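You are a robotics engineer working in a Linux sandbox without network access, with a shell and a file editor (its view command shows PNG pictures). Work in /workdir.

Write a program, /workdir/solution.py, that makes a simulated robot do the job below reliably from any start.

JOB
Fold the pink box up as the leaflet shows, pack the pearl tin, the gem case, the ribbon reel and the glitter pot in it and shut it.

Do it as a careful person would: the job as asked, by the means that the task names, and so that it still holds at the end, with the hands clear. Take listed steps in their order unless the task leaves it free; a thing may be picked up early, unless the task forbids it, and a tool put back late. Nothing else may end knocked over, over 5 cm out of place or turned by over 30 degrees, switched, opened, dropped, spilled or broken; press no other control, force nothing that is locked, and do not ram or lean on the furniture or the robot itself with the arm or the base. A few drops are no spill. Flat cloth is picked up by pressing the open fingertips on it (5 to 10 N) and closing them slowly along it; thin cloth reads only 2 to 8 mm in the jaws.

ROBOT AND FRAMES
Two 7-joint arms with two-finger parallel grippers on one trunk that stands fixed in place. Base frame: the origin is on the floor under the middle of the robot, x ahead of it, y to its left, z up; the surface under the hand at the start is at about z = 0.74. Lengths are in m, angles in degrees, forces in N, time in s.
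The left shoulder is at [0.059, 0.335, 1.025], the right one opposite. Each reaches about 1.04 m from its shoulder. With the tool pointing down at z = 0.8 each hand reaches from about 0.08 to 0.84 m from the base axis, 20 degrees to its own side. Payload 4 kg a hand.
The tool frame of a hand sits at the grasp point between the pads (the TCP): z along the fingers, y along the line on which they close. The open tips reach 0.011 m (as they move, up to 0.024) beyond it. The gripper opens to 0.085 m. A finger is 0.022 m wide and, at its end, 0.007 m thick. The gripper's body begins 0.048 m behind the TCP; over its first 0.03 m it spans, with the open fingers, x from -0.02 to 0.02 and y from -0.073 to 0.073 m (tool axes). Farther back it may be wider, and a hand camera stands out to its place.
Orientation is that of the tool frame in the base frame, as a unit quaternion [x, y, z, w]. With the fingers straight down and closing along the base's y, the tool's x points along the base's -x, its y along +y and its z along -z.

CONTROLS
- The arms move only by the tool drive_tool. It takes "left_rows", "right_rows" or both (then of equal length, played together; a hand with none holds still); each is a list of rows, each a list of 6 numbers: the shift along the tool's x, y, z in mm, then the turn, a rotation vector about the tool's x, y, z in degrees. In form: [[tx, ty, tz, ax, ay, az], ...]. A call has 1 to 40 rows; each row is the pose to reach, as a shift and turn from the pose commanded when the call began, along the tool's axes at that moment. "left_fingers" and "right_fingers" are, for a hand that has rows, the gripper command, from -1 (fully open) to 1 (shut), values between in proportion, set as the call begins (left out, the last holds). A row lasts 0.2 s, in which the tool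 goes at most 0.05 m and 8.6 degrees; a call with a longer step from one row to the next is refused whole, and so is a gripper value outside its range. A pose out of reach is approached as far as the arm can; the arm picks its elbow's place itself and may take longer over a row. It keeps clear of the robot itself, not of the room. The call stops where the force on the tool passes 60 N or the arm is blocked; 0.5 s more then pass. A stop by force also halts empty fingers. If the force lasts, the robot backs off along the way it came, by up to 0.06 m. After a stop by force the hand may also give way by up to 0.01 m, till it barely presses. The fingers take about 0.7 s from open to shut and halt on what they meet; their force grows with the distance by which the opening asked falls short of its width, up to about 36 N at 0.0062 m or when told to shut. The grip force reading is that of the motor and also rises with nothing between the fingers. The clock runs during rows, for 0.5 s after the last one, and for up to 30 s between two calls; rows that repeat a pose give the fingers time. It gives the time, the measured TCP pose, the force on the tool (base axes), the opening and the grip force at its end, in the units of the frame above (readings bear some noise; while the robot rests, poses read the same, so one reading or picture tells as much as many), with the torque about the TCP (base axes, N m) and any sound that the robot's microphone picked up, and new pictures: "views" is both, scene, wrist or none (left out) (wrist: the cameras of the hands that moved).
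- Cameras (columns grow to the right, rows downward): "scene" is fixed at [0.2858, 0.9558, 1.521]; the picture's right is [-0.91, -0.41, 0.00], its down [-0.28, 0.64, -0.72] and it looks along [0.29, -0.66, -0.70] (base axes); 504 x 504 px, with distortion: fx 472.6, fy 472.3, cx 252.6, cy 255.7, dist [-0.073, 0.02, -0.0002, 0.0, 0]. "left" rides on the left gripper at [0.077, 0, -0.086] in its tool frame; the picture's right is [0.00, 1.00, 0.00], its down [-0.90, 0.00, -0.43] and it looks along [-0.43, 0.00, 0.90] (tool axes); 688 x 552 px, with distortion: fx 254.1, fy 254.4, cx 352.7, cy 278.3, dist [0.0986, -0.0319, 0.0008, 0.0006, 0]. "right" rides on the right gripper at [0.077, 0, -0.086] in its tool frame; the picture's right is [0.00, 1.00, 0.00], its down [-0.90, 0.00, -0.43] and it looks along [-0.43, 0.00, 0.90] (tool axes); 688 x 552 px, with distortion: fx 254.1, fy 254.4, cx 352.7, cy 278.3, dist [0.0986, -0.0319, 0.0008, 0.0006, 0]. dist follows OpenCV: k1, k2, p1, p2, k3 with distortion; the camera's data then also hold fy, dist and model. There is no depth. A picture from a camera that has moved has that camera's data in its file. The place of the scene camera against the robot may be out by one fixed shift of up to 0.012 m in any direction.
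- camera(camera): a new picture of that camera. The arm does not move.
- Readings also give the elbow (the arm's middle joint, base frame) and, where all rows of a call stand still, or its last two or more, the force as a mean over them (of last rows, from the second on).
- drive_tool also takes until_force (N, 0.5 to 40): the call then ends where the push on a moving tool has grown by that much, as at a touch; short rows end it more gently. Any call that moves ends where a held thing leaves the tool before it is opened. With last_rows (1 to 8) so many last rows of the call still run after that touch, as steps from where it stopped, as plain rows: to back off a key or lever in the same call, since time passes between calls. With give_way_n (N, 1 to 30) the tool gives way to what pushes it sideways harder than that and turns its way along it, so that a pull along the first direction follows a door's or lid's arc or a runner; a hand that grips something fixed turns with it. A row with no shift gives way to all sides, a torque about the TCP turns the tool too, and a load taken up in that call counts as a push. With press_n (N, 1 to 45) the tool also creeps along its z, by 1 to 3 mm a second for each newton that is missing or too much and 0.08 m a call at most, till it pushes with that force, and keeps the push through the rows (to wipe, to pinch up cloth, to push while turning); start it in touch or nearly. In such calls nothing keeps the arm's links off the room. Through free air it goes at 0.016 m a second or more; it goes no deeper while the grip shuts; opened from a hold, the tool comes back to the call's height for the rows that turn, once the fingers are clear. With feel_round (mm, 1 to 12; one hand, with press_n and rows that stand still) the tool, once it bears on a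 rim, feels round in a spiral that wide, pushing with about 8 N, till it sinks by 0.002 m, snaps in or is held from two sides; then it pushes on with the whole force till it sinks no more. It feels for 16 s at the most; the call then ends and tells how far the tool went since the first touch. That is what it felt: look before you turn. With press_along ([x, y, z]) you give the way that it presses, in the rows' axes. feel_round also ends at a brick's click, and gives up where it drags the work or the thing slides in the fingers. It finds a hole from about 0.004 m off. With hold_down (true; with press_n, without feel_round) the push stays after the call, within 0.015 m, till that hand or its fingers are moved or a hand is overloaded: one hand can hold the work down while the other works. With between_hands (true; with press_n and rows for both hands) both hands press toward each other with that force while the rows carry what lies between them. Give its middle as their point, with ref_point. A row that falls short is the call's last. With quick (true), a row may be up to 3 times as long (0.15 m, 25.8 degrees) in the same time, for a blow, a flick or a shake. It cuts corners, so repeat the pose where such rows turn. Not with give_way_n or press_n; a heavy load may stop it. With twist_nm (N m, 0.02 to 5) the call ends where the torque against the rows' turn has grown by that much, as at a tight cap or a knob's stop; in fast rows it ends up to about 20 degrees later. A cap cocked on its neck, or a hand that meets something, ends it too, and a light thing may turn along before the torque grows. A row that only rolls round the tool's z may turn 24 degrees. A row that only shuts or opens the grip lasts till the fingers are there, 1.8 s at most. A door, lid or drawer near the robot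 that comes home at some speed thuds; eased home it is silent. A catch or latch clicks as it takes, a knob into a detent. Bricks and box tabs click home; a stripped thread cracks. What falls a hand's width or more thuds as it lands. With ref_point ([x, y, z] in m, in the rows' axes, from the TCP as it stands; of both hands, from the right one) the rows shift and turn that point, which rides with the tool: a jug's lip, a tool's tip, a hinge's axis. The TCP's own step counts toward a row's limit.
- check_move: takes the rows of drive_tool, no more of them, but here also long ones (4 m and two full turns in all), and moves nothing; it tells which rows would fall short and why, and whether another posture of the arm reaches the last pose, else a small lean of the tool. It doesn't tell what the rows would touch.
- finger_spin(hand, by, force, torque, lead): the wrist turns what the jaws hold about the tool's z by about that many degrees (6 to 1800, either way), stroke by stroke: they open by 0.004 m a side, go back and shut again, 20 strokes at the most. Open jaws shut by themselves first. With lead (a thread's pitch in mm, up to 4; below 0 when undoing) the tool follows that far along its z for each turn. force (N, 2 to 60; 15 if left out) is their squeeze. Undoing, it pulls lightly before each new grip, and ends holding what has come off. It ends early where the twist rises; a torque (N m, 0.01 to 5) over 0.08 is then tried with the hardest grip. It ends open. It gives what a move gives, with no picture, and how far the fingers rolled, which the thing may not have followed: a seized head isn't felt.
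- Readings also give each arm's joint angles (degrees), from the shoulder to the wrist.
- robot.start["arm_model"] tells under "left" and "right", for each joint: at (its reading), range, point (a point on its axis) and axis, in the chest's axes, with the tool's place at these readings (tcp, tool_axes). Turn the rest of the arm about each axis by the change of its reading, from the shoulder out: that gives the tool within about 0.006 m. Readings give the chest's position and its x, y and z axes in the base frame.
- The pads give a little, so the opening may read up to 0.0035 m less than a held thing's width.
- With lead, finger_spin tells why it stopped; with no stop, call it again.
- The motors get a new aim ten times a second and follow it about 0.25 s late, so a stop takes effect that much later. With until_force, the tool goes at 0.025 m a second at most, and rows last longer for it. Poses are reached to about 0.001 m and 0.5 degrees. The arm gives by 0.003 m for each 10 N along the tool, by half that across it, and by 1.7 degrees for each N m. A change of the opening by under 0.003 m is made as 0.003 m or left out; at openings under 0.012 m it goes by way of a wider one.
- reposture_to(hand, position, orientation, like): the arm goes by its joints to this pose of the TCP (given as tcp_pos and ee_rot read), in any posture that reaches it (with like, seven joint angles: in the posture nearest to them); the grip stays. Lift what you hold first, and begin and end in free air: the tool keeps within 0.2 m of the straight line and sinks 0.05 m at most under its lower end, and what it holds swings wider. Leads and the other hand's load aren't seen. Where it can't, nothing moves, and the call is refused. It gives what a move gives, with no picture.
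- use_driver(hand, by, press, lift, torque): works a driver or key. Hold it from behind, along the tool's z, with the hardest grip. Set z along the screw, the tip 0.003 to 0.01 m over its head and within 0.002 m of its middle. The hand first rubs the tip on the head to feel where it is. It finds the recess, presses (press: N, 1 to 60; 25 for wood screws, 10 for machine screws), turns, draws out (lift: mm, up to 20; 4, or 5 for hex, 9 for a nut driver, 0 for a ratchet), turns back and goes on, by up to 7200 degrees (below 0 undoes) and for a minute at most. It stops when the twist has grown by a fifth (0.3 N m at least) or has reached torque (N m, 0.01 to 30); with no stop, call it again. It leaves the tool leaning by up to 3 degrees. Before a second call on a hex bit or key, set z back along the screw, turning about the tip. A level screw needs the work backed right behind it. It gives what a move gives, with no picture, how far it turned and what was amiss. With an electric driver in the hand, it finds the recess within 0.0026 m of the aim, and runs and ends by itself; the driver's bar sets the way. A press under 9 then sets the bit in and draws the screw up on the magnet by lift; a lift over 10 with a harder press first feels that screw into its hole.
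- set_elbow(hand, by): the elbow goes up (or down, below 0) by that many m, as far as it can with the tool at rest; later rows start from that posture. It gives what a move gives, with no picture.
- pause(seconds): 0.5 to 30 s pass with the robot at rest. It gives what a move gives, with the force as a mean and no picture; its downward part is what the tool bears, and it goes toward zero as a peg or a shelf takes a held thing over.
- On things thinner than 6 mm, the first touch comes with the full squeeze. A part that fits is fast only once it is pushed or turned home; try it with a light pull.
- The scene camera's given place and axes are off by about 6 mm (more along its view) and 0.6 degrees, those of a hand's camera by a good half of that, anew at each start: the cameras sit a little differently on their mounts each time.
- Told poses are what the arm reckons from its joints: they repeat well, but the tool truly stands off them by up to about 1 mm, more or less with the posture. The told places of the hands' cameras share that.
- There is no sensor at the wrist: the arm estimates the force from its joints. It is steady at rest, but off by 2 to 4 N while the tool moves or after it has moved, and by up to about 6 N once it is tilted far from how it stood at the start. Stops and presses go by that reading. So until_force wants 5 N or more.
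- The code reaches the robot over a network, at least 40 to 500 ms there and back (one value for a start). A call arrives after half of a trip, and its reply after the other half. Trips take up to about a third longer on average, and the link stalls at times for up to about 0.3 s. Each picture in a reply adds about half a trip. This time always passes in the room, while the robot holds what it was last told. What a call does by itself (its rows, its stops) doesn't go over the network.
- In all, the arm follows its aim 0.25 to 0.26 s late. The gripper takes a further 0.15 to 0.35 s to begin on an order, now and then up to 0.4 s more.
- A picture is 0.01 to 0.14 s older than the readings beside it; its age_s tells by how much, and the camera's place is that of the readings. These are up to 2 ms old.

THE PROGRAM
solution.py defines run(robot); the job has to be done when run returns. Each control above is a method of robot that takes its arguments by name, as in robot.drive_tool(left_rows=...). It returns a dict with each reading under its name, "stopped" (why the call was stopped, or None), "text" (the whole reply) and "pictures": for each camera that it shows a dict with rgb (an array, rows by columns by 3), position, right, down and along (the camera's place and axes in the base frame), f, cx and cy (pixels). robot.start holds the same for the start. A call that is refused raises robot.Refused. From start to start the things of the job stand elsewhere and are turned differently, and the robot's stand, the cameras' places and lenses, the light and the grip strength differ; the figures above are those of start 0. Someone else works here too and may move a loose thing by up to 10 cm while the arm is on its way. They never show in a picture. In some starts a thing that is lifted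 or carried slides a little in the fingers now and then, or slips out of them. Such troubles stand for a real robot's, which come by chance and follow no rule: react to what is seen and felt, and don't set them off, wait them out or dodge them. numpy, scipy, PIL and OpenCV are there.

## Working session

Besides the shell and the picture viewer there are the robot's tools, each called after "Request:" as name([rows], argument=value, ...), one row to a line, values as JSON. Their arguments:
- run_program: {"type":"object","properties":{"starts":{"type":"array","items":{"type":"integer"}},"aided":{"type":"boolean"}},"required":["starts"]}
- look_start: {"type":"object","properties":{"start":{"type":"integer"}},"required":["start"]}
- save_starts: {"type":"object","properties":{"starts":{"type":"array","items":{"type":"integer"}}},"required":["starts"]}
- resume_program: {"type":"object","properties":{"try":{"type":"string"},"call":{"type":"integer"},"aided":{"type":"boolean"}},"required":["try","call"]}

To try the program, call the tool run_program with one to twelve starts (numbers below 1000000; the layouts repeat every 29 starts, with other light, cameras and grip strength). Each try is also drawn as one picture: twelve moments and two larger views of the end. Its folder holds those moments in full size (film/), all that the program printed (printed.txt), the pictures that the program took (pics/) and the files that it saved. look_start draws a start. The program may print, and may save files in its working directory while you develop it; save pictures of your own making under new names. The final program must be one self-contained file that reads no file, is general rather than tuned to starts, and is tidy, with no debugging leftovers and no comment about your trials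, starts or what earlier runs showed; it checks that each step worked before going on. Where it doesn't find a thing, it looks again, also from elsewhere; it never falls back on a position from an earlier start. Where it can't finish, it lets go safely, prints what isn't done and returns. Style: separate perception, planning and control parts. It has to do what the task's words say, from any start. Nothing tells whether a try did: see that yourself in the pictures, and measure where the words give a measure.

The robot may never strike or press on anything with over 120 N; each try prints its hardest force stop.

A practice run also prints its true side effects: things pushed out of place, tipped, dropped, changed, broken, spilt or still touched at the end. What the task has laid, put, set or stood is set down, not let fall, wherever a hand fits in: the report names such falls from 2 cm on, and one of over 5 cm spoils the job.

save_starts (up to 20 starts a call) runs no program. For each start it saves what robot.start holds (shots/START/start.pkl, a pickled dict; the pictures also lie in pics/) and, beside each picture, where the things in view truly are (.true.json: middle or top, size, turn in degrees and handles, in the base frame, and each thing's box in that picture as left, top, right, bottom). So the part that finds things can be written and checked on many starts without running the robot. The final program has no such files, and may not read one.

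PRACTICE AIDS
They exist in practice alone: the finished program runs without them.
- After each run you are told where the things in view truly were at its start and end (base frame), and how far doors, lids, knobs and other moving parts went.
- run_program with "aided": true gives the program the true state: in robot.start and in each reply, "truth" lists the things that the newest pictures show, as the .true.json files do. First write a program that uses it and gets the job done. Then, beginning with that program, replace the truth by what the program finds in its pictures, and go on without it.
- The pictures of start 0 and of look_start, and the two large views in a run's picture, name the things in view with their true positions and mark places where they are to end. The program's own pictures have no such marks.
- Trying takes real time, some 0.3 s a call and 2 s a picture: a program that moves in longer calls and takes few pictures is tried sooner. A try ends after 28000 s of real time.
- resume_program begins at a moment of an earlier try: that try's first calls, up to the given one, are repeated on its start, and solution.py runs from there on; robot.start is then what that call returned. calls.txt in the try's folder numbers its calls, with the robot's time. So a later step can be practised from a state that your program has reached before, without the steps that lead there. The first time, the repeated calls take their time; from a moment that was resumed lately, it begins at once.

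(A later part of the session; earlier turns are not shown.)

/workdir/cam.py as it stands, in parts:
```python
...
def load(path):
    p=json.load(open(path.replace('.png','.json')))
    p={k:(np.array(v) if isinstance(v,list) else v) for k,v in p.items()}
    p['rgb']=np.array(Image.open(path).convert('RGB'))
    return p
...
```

```bash
cd /workdir; cat ops3.py; ls runs/057_start7; cat runs/057_start7/calls.txt | head -30; python3 - <<'E'
import pickle
S=pickle.load(open('shots/9/start.pkl','rb'))
print(S.keys()); print(S['text']); print({k:(v if k!='rgb' else v.shape) for k,v in S['pictures']['left'].items()})
print(S['arm_model']['left']['range'],S['arm_model']['right']['range'])
E
```

```text
from ops2 import *
from model import frames,slide
def lid(w,t,P='right'):
    A=angles(w); L=w.b.last
    print(t,' '.join(f"{k}={A[k]:.0f}" for k in ('BW','LID','FL','LW','RW','LBE','RBE') if k in A),'F',np.round(w.F(P)).astype(int),'tip',np.round(w.tip(P)).astype(int),*[l for l in L['text'].split(chr(10)) if 'hear' in l])
def tophold(w,n=25):
    R=tool(180,15,150)
    w.go('left',[((-20,100,130),tool(90)),((-77,45,110),R)])
    w.hold('left',(-77,45),R,n=n,z=52)
def lidgrip(w,wa=104,top=55):
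    P='right'; Q0=rot([-1,0,0],wa-90); R0=Q0@tool(0,20,0); h=np.array([71.5,0,1.5]); g=np.array([195,-82,1.5])+Q0[:,2]*16
    def at(a,pull=0):
        Q=rot([0,-1,0],a); return h+Q@(g-h+[pull,0,0]),Q@R0
    w.go(P,[(g-R0[:,2]*90,R0),(g,R0)],w=30,step=.03)
    w.go(P,[(g,R0)]*4,w=0); lid(w,'grip'); print(w.b.last['right_grip_width'])
    w.go(P,[at(a,2) for a in range(5,top+1,5)],step=.015); lid(w,'lift')
    w.go(P,[at(a) for a in (45,35,27)],step=.015)
    c,R=at(27); w.go(P,[(c,R)]*3+[(c-R[:,2]*70,R)],w=30,step=.03); lid(w,'free')
def behind(bw,ld,R,r=105,y=-83,into=16):
    A=dict(BW=bw,LID=ld); Rp,tp=frames(A)['LID']
    return slide(A,'LID',Rp@np.array([71.5+r,y,0])+tp+R[:,2]*into,-Rp[:,2],R),R
def under(w,a0):
    R=tool(0,52,270); p,_=behind(a0,0,R)
    w.go('right',[((p[0],-150,150),tool(0,20,270)),(p-R[:,2]*60,R),(p,R)],w=0,step=.03); lid(w,'under')
    return R
def backwall(w):
    R=under(w,15)
    for A in((25,35,45,55),(65,75,85,90)):
        w.go('right',[behind(a,6,R) for a in A],step=.02); lid(w,A[-1])
    w.go('right',[behind(90,12,R)],step=.02); lid(w,'up')
    p,_=behind(35,0,R)
    w.go('right',[behind(a,0,R) for a in (80,65,50,35)]+[(p-R[:,2]*60,R)],step=.02); lid(w,'free')
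def shut(w):
    R=under(w,32); P='right'
    w.go(P,[behind(a,6,R) for a in(45,55,65,75,85,90)]+[behind(90,15,R)],step=.02); lid(w,'up')
    for ld,ln,r,y in((25,45,115,-75),(35,35,125,-60),(42,28,130,-50),(50,20,135,-40),(58,15,140,-35),(66,10,145,-30),(74,5,150,-30),(82,0,150,-30),(90,0,150,-30)):
        R=tool(0,ln,270); w.go(P,[behind(90,ld,R,r,y,8)],step=.008); lid(w,ld)
        if np.linalg.norm(w.F(P))>20: break
    p,R=behind(90,ld,R,r,y,8)
    w.go(P,[(p-[0,0,4],R)]); lid(w,'press')
    w.b.cam('scene')
    w.go(P,[(p+[0,0,30],R),(p+[0,0,150],R)],step=.01); lid(w,'free'); w.release('left',200); lid(w,'free')
def lid(w,t,P='left'):
    A=angles(w); L=w.b.last
    print(t,' '.join(f"{k}={A[k]:.0f}" for k in ('BW','LID','FL','LW','RW','LBE','RBE') if k in A),'F',np.round(w.F(P)).astype(int),'tip',np.round(w.tip(P)).astype(int),*[l for l in L['text'].split(chr(10)) if 'hear' in l])
def tophold(w,n=25):
    R=tool(180,20,235)
    w.go('right',[((-20,-80,130),tool(-90)),((-50,-80,130),tool(-135)),((-77,-55,110),R)])
    w.hold('right',(-77,-55),R,n=n,z=52)
def tophold(w,n=25):
    R=tool(180,20,235)
    w.go('right',[((-20,-80,130),tool(-90)),((-50,-80,130),tool(0)),((-70,-70,130),tool(90)),((-77,-55,110),R)])
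    w.hold('right',(-77,-55),R,n=n,z=52)
def lidgrip(w,wa=104,top=72):
    P='left'; Q0=rot([1,0,0],wa-90); R0=Q0@tool(0,22,0); h=np.array([71.5,0,1.5]); g=np.array([195,82,1.5])+Q0[:,2]*16
    def at(a,pull=0):
        Q=rot([0,-1,0],a); return h+Q@(g-h+[pull,0,0]),Q@R0
    w.go(P,[(g-R0[:,2]*90,R0),(g,R0)],w=30,step=.03)
    w.go(P,[(g,R0)]*4,w=0); lid(w,'grip'); print(w.b.last['left_grip_width'])
    w.go(P,[at(a,2) for a in range(6,top+1,6)],step=.015); lid(w,'lift')
    w.wait(5)
    w.go(P,[at(a) for a in (60,50,42)],step=.015); lid(w,'back')
    c,R=at(42); w.go(P,[(c,R)]*3+[(c-R[:,2]*70,R)],w=30,step=.03); lid(w,'free'); w.b.cam('scene'); lid(w,'free')
def backwall(w):
    P='left'; R=tool(0); L=181.2
    pt=lambda u,z:((71.5+u+11,0,z),R)
    w.go(P,[pt(L-20,200),pt(L+4,160),pt(L+4,60)],w=0,step=.03)
    arc=lambda a,d,m=1.5:pt(L*cd(a)-d,-m+L*sd(a))
    w.go(P,[arc(a,2,22) for a in range(25,56,5)],step=.015); lid(w,'55')
    w.go(P,[arc(a,3,24) for a in range(60,86,5)]+[arc(90,6,26)],step=.015); w.b.cam('scene'); lid(w,'up')
def shut(w):
    P='left'; R=tool(0); r=104
    on=lambda a,d=0:((71.5+r*cd(90+a)+1.5*cd(a)+11-1,20,49.5+r*sd(90+a)+1.5*sd(a)-d),R)
    for a in(20,38,45,55,65,75,84,90):
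        w.go(P,[on(b) for b in np.linspace(a-(18 if a<45 else 7),a,4)[1:]],step=.012); lid(w,a)
        if np.linalg.norm(w.F(P))>20: break
    w.go(P,[on(a,4)]); lid(w,'press')
    w.b.cam('scene'); lid(w,'press')
    w.go(P,[on(a,-30),on(a,-150)],step=.01); lid(w,'free'); w.release('right',200); lid(w,'free')
def foldflat4(w,P,hinge,az,L,top=100,r=27):
    o=np.array([cd(az),sd(az),0]); h=np.array([*hinge,0.]); R=tool(az)
    pt=lambda u,z:(h+o*(u+11)+[0,0,z],R)
    w.go(P,[pt(L+8,15),pt(L+6,-2)],step=.03)
    def arc(a):
        d=np.interp(a,[0,20,65],[9,8,3])
        return pt(L*cd(a)-d,-1.5+(L-np.interp(a,[0,20,65],[4,4,3]))*sd(a))
    w.go(P,[pt(L-9,-2)],step=.005); print('edge',round((w.tip(P)-h)@o-11-L,1),np.round(w.F(P)))
    w.go(P,[pt(L-9,z) for z in np.arange(-1,9,1.5)]+[pt(L+5,7),pt(L+5,-2)])
    w.go(P,[pt(L-2,-2),pt(L-9,-2)]+[arc(a) for a in (2,4,7,10,13,16,20,25,30,35,40)],step=.005); w.st('lift')
    over=lambda a:pt(r*cd(a)-2*sd(a),1.5+r*sd(a)+.5*cd(a))
    w.go(P,[arc(a) for a in range(45,66,5)]+[pt(3,r+4),over(top)],step=.01); w.st('over')
    w.go(P,[pt(12,r+4),pt(32,r+4),pt(32,110)],step=.03); w.st('free')
def wing(w,s,top=97):
    P='left' if s>0 else 'right'; H=OTHER[P]
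    w.go(P,[((200,s*145,110),tool(s*90))])
    w.hold(H,(200,-s*25),tool(-s*90,15,-s*90))
    foldflat4(w,P,(200,s*82),s*90,40,top)
    w.release(H)
def flap(w,top=97):
    w.go('left',[((250,60,120),tool(45)),((311,0,110),tool(0))])
    w.hold('right',(145,0),tool(-90,20,215))
    foldflat4(w,'left',(252.7,0),0,39.3,top)
    w.release('right')
def lidgrip(w,top=72):
    P='left'; Q0=rot([1,0,0],-8); R0=Q0@tool(0,22,0); h=np.array([71.5,0,1.5]); g=np.array([195,82,1.5])+Q0[:,2]*16
    def at(a,pull=0):
        Q=rot([0,-1,0],a); return h+Q@(g-h+[pull,0,0]),Q@R0
    o=R0@[0,1,0]; o*=np.sign(o[1])
    w.go(P,[(g-R0[:,2]*90+o*6,R0),(g+o*6,R0)],w=60,step=.03)
    w.go(P,[(g,R0)]*5,w=0); lid(w,'grip'); print(w.b.last['left_grip_width'])
    w.go(P,[at(a,2) for a in range(6,top+1,6)],step=.015); lid(w,'lift')
    w.go(P,[at(a) for a in (60,50,40)],step=.015)
    c,R=at(40); w.go(P,[(c,R)]*4+[(c-R[:,2]*70,R)],w=30,step=.03); lid(w,"free")
def backoff(w):
    P='left'; R=tool(0); L=181.2
    pt=lambda u,z:((71.5+u+11,0,z),R)
    w.go(P,[pt(40,150),pt(100,130),pt(160,110),pt(170,200)],step=.03); lid(w,'off')
def item(w,name):
    return [t for t in w.b.last['truth'] if t['name']==name][0]
def pack(w,T):
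    P='right'
    for name,xy,az,wd in(('gem case',(34,-42),180,40),('pearl tin',(-22,33),135,50),('ribbon reel',(35,33),225,50),('glitter pot',(-24,-33),225,42)):
        t=T[name]; c=w.B.loc(t['centre']); a=az
        if name=='gem case':
            a=t['yaw']-w.B.deg; a=(a-90)%180+90
        R=tool(a); op=wd+16
        w.go(P,[((c[0],c[1],90),R),((c[0],c[1],11),R)],w=op)
        w.w[P]=wd; w.b.go(right=[w.b.cmd[P]]*3,rf=1); print(name,w.b.last['right_grip_width'])
        R2=tool(az if name!='gem case' else 90)
        w.go(P,[((c[0],c[1],90),R),((*xy,90),R2)]); print(w.F(P))
        w.go(P,[((*xy,16),R2)]); w.go(P,[((*xy,9.5),R2)],step=.004)
        w.go(P,[((*xy,9.5),R2)]*3+[((*xy,100),R2)],w=wd+8)
def lidraise(w):
    P='left'; Q0=rot([1,0,0],9); h=np.array([71.5,0,1.5]); g=np.array([195,82,1.5])+Q0[:,2]*16
    def at(a,lean,pull=0):
        Q=rot([0,-1,0],a); return h+Q@(g-h+[pull,0,0]),Q@Q0@tool(0,lean,0)
    c,R=at(0,22); o=np.array([0,1.,0])
    w.go(P,[(c-R[:,2]*90,R),(c,R)],w=30,step=.03)
    w.go(P,[(c,R)]*5,w=0); lid(w,'grip'); print(w.b.last['left_grip_width'])
    w.go(P,[at(a,22,1) for a in list(range(6,61,6))+[50,40,30,24]],step=.015); lid(w,'lift')
    w.go(P,[at(24,22)]*3+[at(24,52)],w=14); lid(w,'loose')
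    w.go(P,[at(24,52)]*4,w=0); lid(w,'grip'); print(w.b.last['left_grip_width'])
    w.go(P,[at(a,52,1) for a in list(range(30,91,6))+[92]],step=.015); lid(w,'up'); w.b.cam('scene'); lid(w,'up')
    w.wait(15)
    w.go(P,[at(a,52) for a in (80,70,60,52)],step=.015)
    c,R=at(52,52); w.go(P,[(c,R)]*4+[(c-R[:,2]*70,R)],w=30,step=.03); lid(w,"free")
def pack(w,T):
    P='right'
    for name,xy,wd in(('gem case',(27,-37),40),('pearl tin',(29,32),50),('ribbon reel',(-29,32),50),('glitter pot',(-31,-37),42)):
        t=T[name]; c=w.B.loc(t['centre']); a=180
        if name=='gem case':
            a=t['yaw']-w.B.deg; a=(a-90)%180+90
        R=tool(a); op=wd+16
        w.go(P,[((c[0],c[1],90),R),((c[0],c[1],11.5),R)],w=op)
        w.w[P]=wd; w.b.go(right=[w.b.cmd[P]]*3,rf=1)
        R2=tool(180)
        w.go(P,[((c[0],c[1],90),R),((*xy,90),R2)])
        w.go(P,[((*xy,16),R2)]); w.go(P,[((*xy,10),R2)],step=.004); print(name,w.F(P))
        w.go(P,[((*xy,10),R2)]*3+[((*xy,100),R2)],w=wd+6)
def lidpt(bw,ld,r=105): return np.array([71.5+48*cd(bw)+r*cd(bw+ld),0,1.5+48*sd(bw)+r*sd(bw+ld)])
def both(w,seq,**kw):
    paths={}
    for h,s in(('left',1),('right',-1)):
        paths[h]=[]
        for c,y,lean,toe in seq:
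            R=rot([0,1,0],lean)@tool(s*90,toe,s*90)
            paths[h].append(w.T(h,c+[0,s*y,0]+R[:,2]*22+R[:,0]*11,R))
    w.b.go(**paths,**kw)
def lid2(w,t):
    A=angles(w); x=item(w,'pink box')
    print(t,' '.join(f"{k}={A[k]:.0f}" for k in ('BW','LID','FL','LW','RW','LBE','RBE') if k in A),'F',np.round(w.F('left')).astype(int),np.round(w.F('right')).astype(int),'box',np.round(w.B.loc(x['centre'])),x['tilt'])
def tuck(w,a0=42):
    c=lidpt(a0,0); y=73
    w.go('right',[((0,-150,150),tool(90)),((80,-150,170),tool(0)),((150,-150,170),tool(-90))],w=0)
    w.go('left',[((150,150,200),tool(90))],w=0)
    both(w,[(c+[0,0,60],135,8,0),(c,130,8,0),(c,90,8,0)],step=.02); both(w,[(c,y,8,0)],step=.005); lid2(w,'squeezed')
    for bw,ld,lean,toe,dn in((54,0,4,0,0),(66,0,-3,0,0),(76,12,-8,0,2),(84,22,-14,0,4),(92,30,-15,2,4),(92,36,-15,6,4),(92,44,-15,6,3),(92,52,-15,6,2),(92,60,-15,6,2)):
        both(w,[(lidpt(bw,ld)-[0,0,dn],y,lean,toe)],step=.008,turn=4); lid2(w,(bw,ld))
        if max(abs(w.F(h)[2]) for h in OTHER)>20: break
    w.b.cam('scene'); lid2(w,'held')
    c=lidpt(bw,ld)
    both(w,[(c,100,lean,toe)],step=.005); both(w,[(c+[0,0,120],120,0,0)]); lid2(w,'free'); w.wait(5); w.b.cam('scene'); lid2(w,'free')
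def wing(w,s,top=175,dwell=9):
    P='left' if s>0 else 'right'; H=OTHER[P]
    w.go(P,[((200,s*145,110),tool(s*90))])
    w.hold(H,(200,-s*25),tool(-s*90,15,-s*90))
    foldflat3(w,P,(200,s*82),s*90,40,top,dwell=dwell)
    w.release(H)
def onflap(bw,ld,fl,R,r,y=-20,extra=(0,0,0)):
    Rp,tp=frames(dict(BW=bw,LID=ld,FL=fl))['FL']
    Q=Rp@np.array([252.7+r,y,-1.5])+tp
    C=np.array([R@[a,b,0] for a in(-11,11) for b in(-5.3,5.3)])
    c=C[np.argmax(C@Rp[:,2])]*[1,0,1]
    return Q-c+extra,R
def lid2(w,t):
    A=angles(w); x=item(w,'pink box')
    print(t,' '.join(f"{k}={A[k]:.0f}" for k in ('BW','LID','FL','LW','RW') if k in A),'F',np.round(w.F('left')).astype(int),np.round(w.F('right')).astype(int),'box',np.round(w.B.loc(x['centre'])),x['tilt'],*[l for l in w.b.last['text'].split(chr(10)) if 'hear' in l])
def shut1(w):
    P='right'
    w.go('left',[((-55,120,130),tool(90,20,90))],w=0)
    w.hold('left',(-55,90),tool(90,20,90),z=52,n=20)
    R=tool(180,20,270)
    p,_=onflap(30,0,50,R,28,-40)
    w.go(P,[((60,-130,200),tool(180)),(p+[0,0,90],R),(p,R)],w=0); lid2(w,'behind')
    for seq in(((38,0,50),(46,0,50),(54,2,52),(62,4,53)),((70,5,54),(78,6,55),(85,7,56),(91,8,57)),((92,16,57),(92,25,57))):
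        w.go(P,[onflap(*a,R,29,-40) for a in seq],step=.015); lid2(w,seq[-1])
    for ld,lean,az,r,y in((36,15,260,30,-35),(48,10,235,20,-30),(60,12,205,24,-20)):
        w.go(P,[onflap(91,ld,57,tool(180,lean,az),r,y)],step=.01); lid2(w,ld)
def shut2(w):
    P='right'; H='left'; R=tool(180,17,205); RB=tool(0,18,55)
    w.release(H,130); lid2(w,'rel')
    w.go(H,[((40,130,150),tool(45)),((100,0,130),RB),((96,-20,32),RB),((85,-20,32),RB)],step=.03); lid2(w,'stop')
    for ld,fl,ex in((60,70,2),(60,85,4),(61,98,6),(62,108,7),(68,108,7),(73,108,7),(76,108,7)):
        w.b.go(right=w.T(P,*onflap(90,ld,fl,R,24,extra=(ex*.6,0,0))),left=w.T(H,(85-ex*.6,-20,32),RB),step=.005); lid2(w,(ld,fl)); print(np.round(w.tip(P)))
    w.b.go(right=[w.b.cmd[P]]*4,press_n=12,press_along=list(w.b.cmd[P][1].T@[0,0,-1]),hold_down=True); lid2(w,'pinned'); print(np.round(w.tip(P)))
    RB=tool(0,12,45)
    w.go(H,[((92,-20,32),RB),((92,10,90),RB),((20,30,90),RB),((20,30,59),RB)],step=.02); lid2(w,'lid')
    w.b.sync(P); p,Rr=w.b.cmd[P]
    w.b.go(right=(p+w.B.V(-.012,0,.04),Rr),step=.02); w.b.sync(P); w.go(P,[((-100,-60,130),R)]); lid2(w,'away')
    w.go(H,[((-10,30,52),RB),((-10,30,48),RB)],step=.005); lid2(w,'press'); w.wait(10)
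    w.go(H,[((-10,30,70),RB),((-10,30,150),RB)],step=.01); lid2(w,'free'); w.wait(30); w.b.cam('scene'); lid2(w,'free'); w.b.cam('right')
def foldflat5(w,P,hinge,az,L,top,r=27,dwell=0):
    o=np.array([cd(az),sd(az),0]); h=np.array([*hinge,0.]); R=tool(az)
    pt=lambda u,z:(h+o*(u+11)+[0,0,z],R)
    def arc(a):
        d=np.interp(a,[0,20,65],[9,8,3])
        return pt(L*cd(a)-d,-1.5+(L-np.interp(a,[0,20,65],[4,4,3]))*sd(a))
    for k in range(3):
        w.go(P,[pt(L+12,15),pt(L+10,-2)],step=.03)
        w.go(P,[pt(L-9,-2)],step=.005); e=(w.tip(P)-h)@o-11-L; print('edge',round(e,1),np.round(w.F(P))); h=h+o*e
        w.go(P,[arc(a) for a in (0,2,4,6,8,10,13,16,20,25,30,35,40)],step=.005); w.st('lift')
        if w.F(P)@o>4: break
        w.go(P,[pt(L+14,35)])
    over=lambda a:pt(r*cd(a)-2*sd(a),1.5+r*sd(a)+.5*cd(a))
    A=list(range(100,top,10))+[top]
    w.go(P,[arc(a) for a in range(45,66,5)]+[pt(3,r+4)]+[over(a) for a in A],step=.01); w.st('over')
    w.wait(dwell)
    w.go(P,[over(a) for a in A[::-1][1:]]+[pt(12,r+4),pt(18,110)],step=.03); w.st('free')
def wing(w,s,top=175,dwell=2):
    P='left' if s>0 else 'right'; H=OTHER[P]
    w.go(P,[((200,s*145,110),tool(s*90))])
    w.hold(H,(200,-s*25),tool(-s*90,15,-s*90))
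    foldflat5(w,P,(200,s*82),s*90,40,top,dwell=dwell)
    w.release(H)
def onflap(bw,ld,fl,R,r=24,y=-20,extra=(0,0,0)):
    A=dict(BW=bw,LID=ld,FL=fl); Rp,tp=frames(A)['FL']
    C=np.array([R@[a,b,0] for a in(-11,11) for b in(-5.3,5.3)]); k=np.argmax(C@Rp[:,2]); c=C[k]*[1,0,1]
    Q=Rp@np.array([252.7+r+(5.3 if (R[0,1]*(-1,1)[k%2])<0 else -5.3),y,-1.5])+tp
    return slide(A,'FL',Q-c,-Rp[:,2],R,far=15)+extra,R
def TL(f,s): return rot([0,-1,0],f)@tool(-90,s,270)
def shut1(w):
    P='right'
    w.go('left',[((-55,120,130),tool(90,20,90))],w=0)
    w.hold('left',(-55,90),tool(90,20,90),z=52,n=20)
    R=TL(0,20)
    p,_=onflap(30,0,50,R,y=-40)
    w.go(P,[((0,-130,200),tool(90)),((60,-130,220),tool(0)),((150,-130,230),tool(-90)),(p+[0,0,100],R),(p,R)],w=0); lid2(w,'behind')
    for seq in(((38,0,50),(46,0,50),(54,2,51),(62,3,52)),((70,4,54),(78,5,56),(85,7,58),(91,8,59)),((91,16,62),(91,25,64))):
        w.go(P,[onflap(*a,R,y=-40) for a in seq],step=.015); lid2(w,seq[-1])
    for ld,f,s,y in((36,0,16,-35),(48,5,12,-30),(60,12,10,-20)):
        w.go(P,[onflap(91,ld,62,TL(f,s),y=y)],step=.01); lid2(w,ld)
def shut2(w):
    P='right'; H='left'; RB=tool(0,18,55)
    w.release(H,130); lid2(w,'rel')
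    w.go(H,[((40,130,150),tool(45)),((100,0,130),RB),((96,-20,32),RB),((85,-20,32),RB)],step=.03); lid2(w,'stop')
    for ld,fl,ex,f in((60,72,2,16),(60,85,4,22),(61,98,6,27),(62,108,7,30),(68,108,7,32),(73,108,7,32),(76,108,7,32)):
        R=TL(f,8)
        w.b.go(right=w.T(P,*onflap(90,ld,fl,R,extra=(ex*.6,0,0))),left=w.T(H,(85-ex*.6,-20,32),RB),step=.005); lid2(w,(ld,fl)); print(np.round(w.tip(P)))
    w.b.go(right=[w.b.cmd[P]]*4,press_n=12,press_along=list(w.b.cmd[P][1].T@[0,0,-1]),hold_down=True); lid2(w,'pinned'); print(np.round(w.tip(P)))
    RB=tool(0,12,45)
    w.go(H,[((92,-20,32),RB),((92,10,90),RB),((20,30,90),RB),((20,30,59),RB)],step=.02); lid2(w,'lid')
    w.b.sync(P); p,Rr=w.b.cmd[P]
    w.b.go(right=(p+w.B.V(-.02,0,.04),Rr),step=.02); w.b.sync(P); w.go(P,[((-100,-60,130),R)]); lid2(w,'away')
    w.go(H,[((-10,30,52),RB),((-10,30,48),RB)],step=.005); lid2(w,'press'); w.wait(10)
    w.go(H,[((-10,30,70),RB),((-10,30,150),RB)],step=.01); lid2(w,'free'); w.wait(30); w.b.cam('scene'); lid2(w,'free'); w.b.cam('right')
calls.txt
film
film.png
pics
printed.txt
solution.py
1 1.9 s drive_tool
2 2.7 s drive_tool
3 5.7 s drive_tool
4 8.8 s drive_tool
5 12.0 s drive_tool
6 14.6 s drive_tool
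7 18.7 s drive_tool
8 21.7 s drive_tool
9 24.9 s drive_tool
10 27.9 s drive_tool
11 32.1 s drive_tool
12 35.6 s drive_tool
13 39.3 s drive_tool
14 41.9 s drive_tool
15 44.3 s drive_tool
16 45.5 s drive_tool
17 45.5 s camera
18 47.3 s drive_tool
19 48.7 s drive_tool
20 49.7 s drive_tool
21 50.7 s drive_tool
22 50.7 s camera
23 52.6 s drive_tool
24 53.5 s drive_tool
25 54.7 s drive_tool
26 54.8 s camera
27 56.2 s drive_tool
28 57.0 s drive_tool
29 58.0 s drive_tool
30 59.0 s drive_tool
dict_keys(['stopped', 'text', 'time', 'left_tcp_pos', 'left_ee_rot', 'left_ft_force', 'left_ft_torque', 'left_grip_width', 'left_grasp_force', 'left_joint angles', 'left_elbow', 'right_tcp_pos', 'right_ee_rot', 'right_ft_force', 'right_ft_torque', 'right_grip_width', 'right_grasp_force', 'right_joint angles', 'right_elbow', 'chest position', 'chest axes', 'pictures', 'arm_model'])
time: 0.0
left_tcp_pos: [0.491, 0.2325, 1.006]
left_ee_rot: [-0.001, 1.0, -0.001, 0.0]
left_ft_force: [0.0, 0.0, 0.0]
left_ft_torque: [0.0, 0.0, 0.0]
left_grip_width: 0.0853
left_grasp_force: 0.0
left_joint angles: [-10.2, 23.8, -33.4, 88.2, 13.4, 72.0, 154.8]
left_elbow: [0.2222, 0.3662, 1.411]
right_tcp_pos: [0.5011, -0.2108, 1.0178]
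right_ee_rot: [0.0, 1.0, 0.0, 0.0]
right_ft_force: [0.0, 0.0, 0.0]
right_ft_torque: [0.0, 0.0, 0.0]
right_grip_width: 0.0853
right_grasp_force: 0.1
right_joint angles: [-19.7, 32.6, -58.3, 83.4, 27.8, 79.3, 140.4]
right_elbow: [0.266, -0.4129, 1.3821]
chest position: [0.0001, 0.0002, 1.0248]
chest axes: [[1.0, 0.0004, 0.0], [-0.0004, 1.0, 0.0], [0.0, 0.0, 1.0]]
{'position': array([0.4144, 0.2322, 1.0922]), 'right': array([-0.0025,  1.    , -0.0034]), 'down': array([0.9026, 0.0037, 0.4305]), 'along': array([ 0.4305, -0.0019, -0.9026]), 'f': 254.1, 'cx': 352.7, 'cy': 278.3, 'fy': 254.4, 'dist': array([ 0.0986, -0.0319,  0.0008,  0.0006,  0.    ]), 'model': 'radial', 'age_s': 0.099, 'rgb': (552, 688, 3)}
[[-175.0, 175.0], [-126.0, 126.0], [-175.0, 175.0], [2.0, 145.0], [-175.0, 175.0], [-117.0, 117.0], [-175.0, 175.0]] [[-175.0, 175.0], [-126.0, 126.0], [-175.0, 175.0], [2.0, 145.0], [-175.0, 175.0], [-117.0, 117.0], [-175.0, 175.0]]
```

```bash
cd /workdir; cat runs/*/printed.txt | grep -E "SHORT|STOPPED|hear" | sed -E 's/[0-9]+(\.[0-9]+)?/N/g' | sed -E 's/^.*(SHORT|STOPPED|hear)/\1/' | sort | uniq -c | sort -rn | head -30 | cut -c1-330; cat runs/*/printed.txt | grep -E "SHORT|STOPPED" | tail -8 | cut -c1-330; python3 - <<'E'
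import pickle,numpy as np
for s in range(0,29,3):
    S=pickle.load(open(f'shots/{s}/start.pkl','rb')); print(s,S['chest position'],S['chest axes'][0],S['pictures']['scene']['position'])
E
```

```text
      9 SHORT ['right hand out of reach, approached as far as the arm can: row N (row N: the arm would meet the other arm; short by N m and N degrees)']
      7 SHORT ['right hand out of reach, approached as far as the arm can: row N (row N: joint N at its end (N is at the shoulder); short by N m and N degrees)']
      6 STOPPED stopped in row N (right hand): the held thing left the tool; the commanded pose is now the measured one
      5 STOPPED stopped in row N (left hand): the held thing left the tool; the commanded pose is now the measured one
      5 SHORT ["right hand out of reach, approached as far as the arm can: row N (row N: the arm would meet the robot's body; short by N m and N degrees)"]
      3 SHORT ['right hand out of reach, approached as far as the arm can: row N (row N: joint N, N at its end (N is at the shoulder); short by N m and N degrees)']
      2 STOPPED stopped in row N (right hand): the arm was blocked (arm near the robot's body); the commanded pose is now the measured one
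      2 SHORT ['left hand out of reach, approached as far as the arm can: row N (row N: joint N, N at its end (N is at the shoulder); short by N m and N degrees)']
      1 heard: click, click
      1 STOPPED stopped in row N (right hand): the force on the tool changed by as much as was asked; the commanded pose now lies on the row's line, as far along as the tool got
      1 SHORT ['right hand out of reach, approached as far as the arm can: row N (row N: the arm is stretched; short by N m and N degrees)']
      1 SHORT ['left hand out of reach, approached as far as the arm can: row N (row N: joint N at its end (N is at the shoulder); short by N m and N degrees)']
SHORT ['right hand out of reach, approached as far as the arm can: row 2 (row 2: joint 4, 6 at its end (1 is at the shoulder); short by 0.008 m and 6.0 degrees)']
SHORT ['right hand out of reach, approached as far as the arm can: row 1 (row 1: joint 4, 6 at its end (1 is at the shoulder); short by 0.003 m and 6.0 degrees)']
SHORT ['right hand out of reach, approached as far as the arm can: row 14 (row 14: joint 6 at its end (1 is at the shoulder); short by 0.015 m and 0.0 degrees)']
SHORT ['right hand out of reach, approached as far as the arm can: row 11 (row 11: joint 4, 6 at its end (1 is at the shoulder); short by 0.01 m and 8.0 degrees)']
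STOPPED stopped in row 3 (left hand): the held thing left the tool; the commanded pose is now the measured one
STOPPED stopped in row 2 (left hand): the held thing left the tool; the commanded pose is now the measured one
STOPPED stopped in row 3 (left hand): the held thing left the tool; the commanded pose is now the measured one
STOPPED stopped in row 3 (left hand): the held thing left the tool; the commanded pose is now the measured one
0 [0.0, -0.0001, 1.0247] [1.0, 0.0004, 0.0] [0.2858 0.9558 1.521 ]
3 [0.0, 0.0001, 1.0248] [1.0, 0.0, 0.0] [0.1025 0.7891 1.5495]
6 [-0.0001, 0.0, 1.0248] [1.0, 0.0, 0.0] [0.1832 0.7943 1.5416]
9 [0.0001, 0.0002, 1.0248] [1.0, 0.0004, 0.0] [0.2222 1.0462 1.4387]
12 [-0.0, 0.0001, 1.0249] [1.0, 0.0004, 0.0] [-0.0105 -0.439   1.4996]
15 [0.0, -0.0001, 1.0247] [1.0, 0.0004, 0.0] [0.2557 0.7966 1.7139]
18 [-0.0001, 0.0, 1.0247] [1.0, 0.0, 0.0] [0.2516 1.1365 1.5602]
21 [0.0, -0.0002, 1.0249] [1.0, 0.0004, 0.0] [0.1265 0.8186 1.4127]
24 [-0.0, 0.0, 1.0247] [1.0, 0.0, 0.0] [0.0479 1.2806 2.1915]
27 [-0.0001, 0.0001, 1.0247] [1.0, 0.0, 0.0] [0.1272 0.782  1.5683]
```

```bash
cd /workdir; sed -n '/^def f1/,$p' ops2.py | tail -90
```

```text
(no output)
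```

```bash
cd /workdir; grep -n "^def " ops2.py | tail -30; tail -75 ops2.py
```

```text
3:def home(w):
6:def foldflat(w,P,hinge,az,L,top,N,r=32):
20:def side2(w,s,top=158):
26:def ear2(w,s,e,top=150,sa=None,dwell=0):
39:def info(w,t,P='right'):
42:def f0(w):
46:def f2b(w):
59:def f3b(w):
69:def cpt(a,s,off=4):
76:def f3c(w):
88:def f4(w):
99:def carry(w,c,deg):
107:def foldflat2(w,P,hinge,az,L,top,r=27,dwell=0):
121:def wing(w,s,top=170,dwell=0):
127:def flap(w,top=178,dwell=20):
132:def foldflat3(w,P,hinge,az,L,top,r=27,dwell=0):
147:def tophold(w,n=25):
151:def lidlift(w):
161:def shut(w):
170:def lid(w,t,P='left'):
173:def lidlift(w):
185:def lidlift(w):
201:def rewing(w,s,top=175,dwell=15,r=27):
        return pt(L*cd(a)-d,-1.5+(L-np.interp(a,[0,20,65],[4,4,3]))*sd(a))
    w.go(P,[pt(L-9,-2)],step=.005); print('edge',round((w.tip(P)-h)@o-11-L,1),np.round(w.F(P)))
    w.go(P,[pt(L-9,z) for z in np.arange(-1,9,1.5)]+[pt(L+5,7),pt(L+5,-2)]); w.st('one')
    w.go(P,[pt(L-2,-2),pt(L-9,-2)]+[arc(a) for a in (2,4,7,10,13,16,20,25,30,35,40)],step=.005); w.st('lift')
    over=lambda a:pt(r*cd(a)-2*sd(a),1.5+r*sd(a)+.5*cd(a))
    A=list(range(100,top,10))+[top]
    w.go(P,[arc(a) for a in range(45,66,5)]+[pt(3,r+4)]+[over(a) for a in A],step=.01); w.st('over')
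    w.wait(dwell)
    w.go(P,[over(a) for a in A[::-1][1:]]+[pt(12,r+4),pt(18,110)],step=.03); w.st('free')
def tophold(w,n=25):
    R=tool(180,12,200)
    w.go('right',[((-20,-80,130),tool(-90)),((-50,-80,130),tool(0)),((-70,-70,130),tool(90)),((-77,-45,110),R)])
    w.hold('right',(-77,-45),R,n=n,z=52)
def lidlift(w):
    P='left'; R=tool(0); L=182.7
    pt=lambda u,z:((71.5+u+11,0,z),R)
    arc=lambda a,d:pt(L*cd(a)-d,-1.5+(L-2)*sd(a))
    w.go(P,[pt(L+10,70),pt(L+8,15),pt(L+6,-2)],step=.03)
    w.go(P,[pt(L-7,-2)],step=.005); print('edge',round(w.tip(P)[0]-82.5-L,1),np.round(w.F(P)))
    w.go(P,[arc(a,7) for a in(.5,1,2,3,5,7,9)]+[pt(L+4,24),pt(L+6,-2)],step=.008); w.st('one')
    w.go(P,[pt(L-7,-2)]+[arc(a,6) for a in(.5,1,2,4,7,10,14,18,22,26,30,35,40,45,50)],step=.012); w.st('lift')
    back=lambda a,r:pt(r*cd(a)+1.5*sd(a),1.5+r*sd(a))
    w.go(P,[arc(56,3),arc(62,2),back(70,172),back(78,162),back(85,156),back(90,153)],step=.02); w.st('up')
def shut(w):
    P='left'; R=tool(0); r=104
    on=lambda a,d=0:((71.5+r*cd(90+a)+1.5*cd(a)+11-1,30,49.5+r*sd(90+a)+1.5*sd(a)-d),R)
    for a in(20,40,55,65,72,78,84,90):
        w.go(P,[on(b) for b in np.linspace(a-(20 if a<45 else 6),a,4)[1:]],step=.012); lid(w,a)
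        if np.linalg.norm(w.F(P))>20: break
    w.go(P,[on(a,4)]); lid(w,'press')
    w.b.cam('scene')
    w.go(P,[on(a,-30),on(a,-150)],step=.01); lid(w,'free'); w.release('right',200); lid(w,'free')
def lid(w,t,P='left'):
    A=angles(w); L=w.b.last
    print(t,' '.join(f"{k}={A[k]:.0f}" for k in ('BW','LID','FL','LW','RW','LBE','RBE') if k in A),'F',np.round(w.F(P)).astype(int),'tip',np.round(w.tip(P)).astype(int),*[l for l in L['text'].split(chr(10)) if 'hear' in l])
def lidlift(w):
    P='left'; R=tool(0); L=181.2
    pt=lambda u,z:((71.5+u+11,0,z),R)
    w.go(P,[pt(L+10,70),pt(L+8,15),pt(L+6,-2)],step=.03)
    w.go(P,[pt(L-6,-2)],step=.005); dx=w.tip(P)[0]-82.5-L; print('edge',round(dx,1),np.round(w.F(P))); w.B.o=w.B.P(dx,0,0)
    arc=lambda a,d,m=1.5:pt(L*cd(a)-d,-m+L*sd(a))
    w.go(P,[arc(a,np.interp(a,[0,2,6],[6,6,4])) for a in(.5,1,2,3,5,7,10,13,16,19,22)],step=.012); lid(w,'one')
    w.go(P,[arc(16,3),arc(10,2),arc(6,0),pt(L+6,14),pt(L+6,-1)],step=.012); lid(w,'free')
    w.go(P,[pt(L-5,-1)]+[arc(a,4,9) for a in(5,8,12,16,20,25,30)],step=.012); lid(w,'30')
    w.go(P,[arc(a,4,9) for a in(35,40,45)],step=.012); lid(w,'45')
    back=lambda a,r:pt(r*cd(a)+1.5*sd(a),1.5+r*sd(a))
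    w.go(P,[arc(52,4,13),arc(60,4,18),back(70,160),back(78,156),back(85,153),back(90,153)],step=.02); lid(w,'up')
def lidlift(w):
    P='left'; R0=tool(0,20,0); h=np.array([71.5,0,1.5]); g=np.array([195,82,14.])
    def at(a,pull=0):
        Q=rot([0,-1,0],a); return h+Q@(g-h+[pull,0,0]),Q@R0
    w.go(P,[(g-R0[:,2]*90,R0),(g,R0)],w=40,step=.03)
    w.go(P,[(g,R0)]*4,w=0); lid(w,'grip'); print(w.b.last['left_grip_width'])
    w.go(P,[at(a,2) for a in range(5,56,5)],step=.015); lid(w,'lift')
    w.go(P,[at(a) for a in (45,35,27)],step=.015)
    c,R=at(27); w.go(P,[(c,R)]*3+[(c-R[:,2]*70,R)],w=40,step=.03); lid(w,'free')
    R=tool(0); L=181.2
    pt=lambda u,z:((71.5+u+11,0,z),R)
    w.go(P,[pt(L-20,170),pt(L+8,130),pt(L+8,45)],w=0,step=.03)
    arc=lambda a,d,m=1.5:pt(L*cd(a)-d,-m+L*sd(a))
    w.go(P,[arc(a,2,22) for a in range(20,56,5)],step=.015); lid(w,'55')
    back=lambda a,r:pt(r*cd(a)+1.5*sd(a),1.5+r*sd(a))
    w.go(P,[arc(a,3,24) for a in range(60,86,5)]+[arc(90,0,26)],step=.015); lid(w,'up')
def rewing(w,s,top=175,dwell=15,r=27):
    P='left' if s>0 else 'right'; H=OTHER[P]; az=s*90
    o=np.array([cd(az),sd(az),0]); h=np.array([200,s*82,0.]); R=tool(az)
    pt=lambda u,z:(h+o*(u+11)+[0,0,z],R)
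    w.go(P,[pt(15,110)])
    w.hold(H,(200,-s*25),tool(-s*90,15,-s*90))
    over=lambda a:pt(r*cd(a)-2*sd(a),1.5+r*sd(a)+.5*cd(a))
    A=list(range(100,top,10))+[top]
    w.go(P,[pt(15,r+4),pt(3,r+4)]+[over(a) for a in A],step=.02); w.st('over')
    w.wait(dwell)
    w.go(P,[over(a) for a in A[::-1][1:]]+[pt(12,r+4),pt(18,110)],step=.03); w.st('free')
    w.release(H)
```

```bash
cd /workdir; sed -n 1,106p ops2.py; grep -l "def f1" runs/*/solution.py ops*.py | tail -3; cat runs/033_start9/solution.py | head -60; cat runs/033_start9/printed.txt | cut -c1-200 | head -50
```

```text
from ops import *
AZ={'left':90,'right':-90}
def home(w):
    w.b.go(left=[(np.array([.45,.3,1.0]),tool(a)) for a in(180,270,360,450)],right=[(np.array([.45,-.15,1.0]),tool(a)) for a in(180,90,0,-90)],lf=1,rf=1)
    w.w={'left':0,'right':0}
def foldflat(w,P,hinge,az,L,top,N,r=32):
    o=np.array([cd(az),sd(az),0]); h=np.array([*hinge,0.]); R=tool(az)
    pt=lambda u,z:(h+o*(u+11)+[0,0,z],R)
    w.go(P,[pt(L+8,15),pt(L+6,-.6)],step=.03)
    def arc(a):
        d=np.interp(a,[0,20,65],[9,8,3])
        return pt(L*cd(a)-d,-.6+(L-np.interp(a,[0,20,65],[6,5,4]))*sd(a))
    w.go(P,[arc(0)],step=.005); print('edge',round((w.tip(P)-h)@o-11-L,1),np.round(w.F(P)))
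    w.go(P,[arc(a) for a in range(4,41,4)],step=.01); w.st('lift')
    over=lambda a:pt(r*cd(a)+1.5*sd(a)-3*sd(a),1.5+r*sd(a)-1.5*cd(a)+1.5*cd(a))
    A=list(range(100,top,10))+[top]
    w.go(P,[arc(a) for a in range(45,66,5)]+[pt(3,r+4)]+[over(a) for a in A[:-2]],step=.01); w.st('mid')
    w.go(P,[over(a) for a in A[-2:]],step=.005); w.st('over')
    w.go(P,[over(a) for a in A[::-1][1:]]+[pt(12,r+4),pt(18,110)],step=.03); w.st('free')
def side2(w,s,top=158):
    P='left' if s>0 else 'right'; H=OTHER[P]
    w.go(P,[((0,s*160,110),tool(s*90))])
    w.hold(H,(0,-s*25),tool(-s*90,15,-s*90))
    foldflat(w,P,(0,s*86.5),s*90,48.5,top,'LS' if s>0 else 'RS')
    w.release(H)
def ear2(w,s,e,top=150,sa=None,dwell=0):
    P='left' if s>0 else 'right'; H=OTHER[P]
    sa=sa or angles(w)['LS' if s>0 else 'RS']
    R=tool(s*90)
    path=earpath(s,e,sa,R,top)
    print(np.round(path[0]),np.round(path[-1]))
    st=path[0]+[0,s*8,0]
    w.go(P,[((st[0],st[1],110),R)])
    w.hold(H,(-e*25,-s*30),tool(-s*90,15,-s*90),n=25)
    w.go(P,[(st,R)],step=.03)
    w.go(P,[(p,R) for p in path],step=.02); w.st('over'); w.wait(dwell)
    w.go(P,[(p,R) for p in path[::-1][1:5]]+[(path[-6]+[0,0,100],R)],step=.02); w.st('free')
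    w.release(H)
def info(w,t,P='right'):
    A=angles(w); L=w.b.last
    print(t,' '.join(f"{k}={A[k]:.0f}" for k in ('FW','WT','IW','LS','RS','LFE','RFE') if k in A),'F',np.round(w.F(P)).astype(int),'tip',np.round(w.tip(P)).astype(int),round(L[P+'_grip_width']*1000,1),*[l for l in L['text'].split(chr(10)) if 'click' in l or 'sound' in l or 'hear' in l])
def f0(w):
    w.go('left',[((42,40,110),tool(0,27,45))])
    w.go('right',[((-100,-100,110),tool(0)),((-170,-50,110),tool(90)),((-195,0,90),tool(180))])
    w.hold('left',(42,12),tool(0,27,45),w=0,z=8)
def f2b(w):
    P='right'
    c,R=gripped((45,0,0)); back=-R[:,2]*13
    w.go(P,[(c+back+[-40,0,10],R),(c+back+[-35,0,-6],R),(c+back+[-10,0,-6],R),(c+back,R)],w=85,step=.02)
    w.w[P]=0; w.b.go(right=[w.b.cmd[P]]*2,rf=1); info(w,'grip')
    def g(a,comp):
        c,R=gripped(a); return c+comp*np.array([cd(a[0]),0,-sd(a[0])]),R
    for a,comp in(((45,0,0),0),((52,25,10),4),((45,55,10),4),((30,85,10),3),((15,105,10),2)):
        w.go(P,[g(a,comp)],step=.01,turn=6); info(w,a)
    w.go(P,[g(a,0) for a in((30,80,5),(42,55,0))],step=.01,turn=6); info(w,'back')
    c,R=gripped((42,55,0))
    w.b.go(right=[w.b.cmd[P]]*2,rf=fing(40)); w.w[P]=40
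    w.go(P,[(c-R[:,2]*55,R)],step=.02); info(w,'free')
def f3b(w):
    P='right'; wd=30
    def T2(p,tau,wd=wd): return vee((p[0]-wd*cd(tau),p[1]-wd*sd(tau)),tau,wd)
    w.go(P,[vee((-170,110),20,wd),T2((-135,42),48)],w=wd,step=.03)
    w.go(P,[T2(corner(CH((a,66,4)),15)[[0,2]],48) for a in(15,30,45,60,72)],step=.01); info(w,'up')
    for x,z,tau in((-62,63,45),(-56,57,40),(-54,51,35),(-53,46,30),(-53,41,25),(-55,36,15),(-58,32,5)):
        w.go(P,[T2((x,z),tau)],step=.006,turn=6); info(w,(x,z))
        if np.linalg.norm(w.F(P))>30: return
    w.go(P,[vee((-68.2,28),0,0)]*6,w=0,step=.003); info(w,'pinch')
    w.go(P,[vee((-68.2,30),0,0)]*4+[vee((-68.2,100),0,0)],w=40); info(w,'free')
def cpt(a,s,off=4):
    """point off the outer face of the front chain, s mm from the wall's foot"""
    p=np.array([-71.5,1.5]); th=0
    for ang,L in zip(a,(48.1,6.6,99)):
        th+=ang; d=np.array([-cd(th),sd(th)]); k=min(s,L); p=p+d*k; s-=k
        if s<=1e-9: break
    return p+off*np.array([-sd(th),-cd(th)])
def f3c(w):
    P='right'
    def T2(c,tau,wd): return vee((c[0]-(wd+3.15)*cd(tau),c[1]-(wd+3.15)*sd(tau)),tau,wd)
    wd=38
    w.go(P,[vee((-170,110),20,wd),T2((-135,44),48,wd)],w=wd,step=.03)
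    w.go(P,[T2(cpt(a,s)+[2,0],48,wd) for a,s in(((20,56,2),72),((32,60,2),68),((45,60,2),64),((58,55,0),52),((70,52,0),45),((80,52,0),44),((86,52,0),44))],step=.01); info(w,'up')
    w.go(P,[T2(cpt(a,s)+[2,-1],48,wd) for a,s in(((86,52,0),48),((86,52,0),52),((86,55,0),62),((86,62,2),77))],step=.008); info(w,'out')
    for a,tau,wd,dx,dz in(((87,76,4),42,38,0,-2),((88,92,8),35,38,0,-4),((89,92,25),28,34,-2,-4),((89,92,45),15,28,-4,-3),((89,92,68),0,20,-3,-1)):
        w.go(P,[T2(cpt(a,77)+[dx,dz],tau,wd)],step=.006,turn=5,w=wd); info(w,a)
        if np.linalg.norm(w.F(P))>30: return
    w.go(P,[vee((-68.2,24),0,0)]*6,w=0,step=.003); info(w,'pinch')
    w.go(P,[vee((-68.2,26),0,0)]*4+[vee((-68.2,100),0,0)],w=40); info(w,'free')
def f4(w):
    P='right'; H='left'
    w.release(H); info(w,'rel')
    R=tool(90,35,90)
    w.go(H,[((-67,60,90),R),((-67,60,66),R)])
    print('gap',gap(hand((-67,60,56),R,0),hand(w.tip(P),w.B.R.T@w.b.pose(P)[1],18)))
    w.b.go(left=[w.b.cmd[H]]*6,press_n=30,press_along=list(w.b.cmd[H][1].T@[0,0,-1]),hold_down=True); info(w,'press',H)
    for wd in(22,0,16,0):
        w.go(P,[vee((-68.2,24),0,0)]*5,w=wd); info(w,wd); print(w.tip(H),w.F(H))
    w.go(P,[vee((-68.2,26),0,0)]*4+[vee((-68.2,100),0,0)],w=40); info(w,'open')
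    w.release(H); info(w,'free')
def carry(w,c,deg):
    P='right'; R=tool(-90,10,270)
    w.go(P,[((-68.2,-40,100),tool(a,10,270)) for a in(90,0,-90)],w=40)
    w.go(P,[((-68.2,0,70),R),((-68.2,0,20),R)],step=.03)
    w.go(P,[((-68.2,0,20),R)]*3,w=0); w.B=Box(c,deg)
    w.go(P,[((-68.2,0,20),R)],step=.015)
    w.go(P,[((-68.2,0,20),R)]*3+[((-68.2,0,110),R)],w=40); w.retrue()
    w.go(P,[((0,-80,120),R)],w=0); w.st('carried')
ops.py
import sys; sys.path.insert(0,'/workdir')
from ops2 import *
def run(robot):
    w=W(robot); home(w)
    R=tool(-90)
    w.hold('right',(0,0),R,w=70,n=10,z=3)
    B2=Box((.47,.16),-5); p0,R0=w.b.cmd['right']; D=B2.R@w.B.R.T
    w.b.go(right=(B2.o+D@(p0-w.B.o),D@R0),step=.015,turn=5,press_n=10,press_along=[0,0,1])
    w.release('right'); w.retrue(); w.go('right',[((0,-60,110),R)],w=0); w.st('shoved')
    side2(w,1); w.retrue(); side2(w,-1); w.retrue()
    ear2(w,1,-1); w.retrue(); ear2(w,-1,-1)
STOPPED stopped in row 2 (right hand): the held thing left the tool; the commanded pose is now the measured one
## shoved  ([0.441, 0.169], -3.0, 0) F [-2  1  0] [ 0 -1 -2]
edge -0.4 [-3. 18.  3.]
## lift LS=39 ([0.441, 0.169], -3.0, 0) F [-2 12  5] [ -8 -12  34]
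## mid LS=137 LFE=-4 LBE=-4 ([0.442, 0.17], -3.0, 0) F [-1  7  7] [ -7 -10  34]
## over LS=145 LFE=-22 LBE=-22 ([0.442, 0.17], -3.0, 0) F [-3 12 19] [-6 -9 33]
## free LS=77 LFE=-10 LBE=-10 ([0.443, 0.17], -3.0, 0) F [-2  0  1] [-7 -9 34]
t=42.0 right p=[0.4395 0.1376 0.7859] err=[ -1.9  -2.6 -21.8] aerr=0.7 F=[0.1, 1.5, -0.7] w=0.0 q=[  42   49   -6   86   -9   35 -132]
edge -0.4 [ -3. -14.   5.]
## lift LS=77 RS=34 LFE=-10 LBE=-10 ([0.442, 0.17], -3.0, 0) F [-5  3 36] [ -2 -13   1]
## mid LS=77 RS=136 LFE=-10 RFE=-3 LBE=-10 RBE=-3 ([0.442, 0.17], -3.0, 0) F [-5  3 36] [-2 -7  6]
## over LS=77 RS=144 LFE=-10 RFE=-19 LBE=-10 RBE=-19 ([0.442, 0.17], -3.0, 0) F [-5  3 36] [ -5 -13  15]
## free LS=77 RS=77 LFE=-10 RFE=-9 LBE=-10 RBE=-9 ([0.442, 0.17], -3.0, 0) F [-5  3 36] [-1 -1 -2]
[-108.  109.    7.] [-42.  54.   7.]
## over LS=92 RS=77 LFE=152 RFE=-9 LBE=-10 RBE=-9 ([0.444, 0.171], -3.0, 0) F [-3 -1  3] [-5 -6 24]
## free LS=78 RS=77 LFE=77 RFE=-9 LBE=-10 RBE=-9 ([0.444, 0.171], -3.0, 0) F [-2  0  1] [-5 -6 24]
[-108. -109.    7.] [-42. -55.   7.]
## over LS=78 RS=82 LFE=77 RFE=147 LBE=-10 RBE=-9 ([0.444, 0.171], -3.0, 0) F [-5  2 26] [-2 -1  0]
## free LS=78 RS=76 LFE=77 RFE=77 LBE=-10 RBE=-9 ([0.444, 0.171], -3.0, 0) F [-5  2 26] [ 1 -1 -2]
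```

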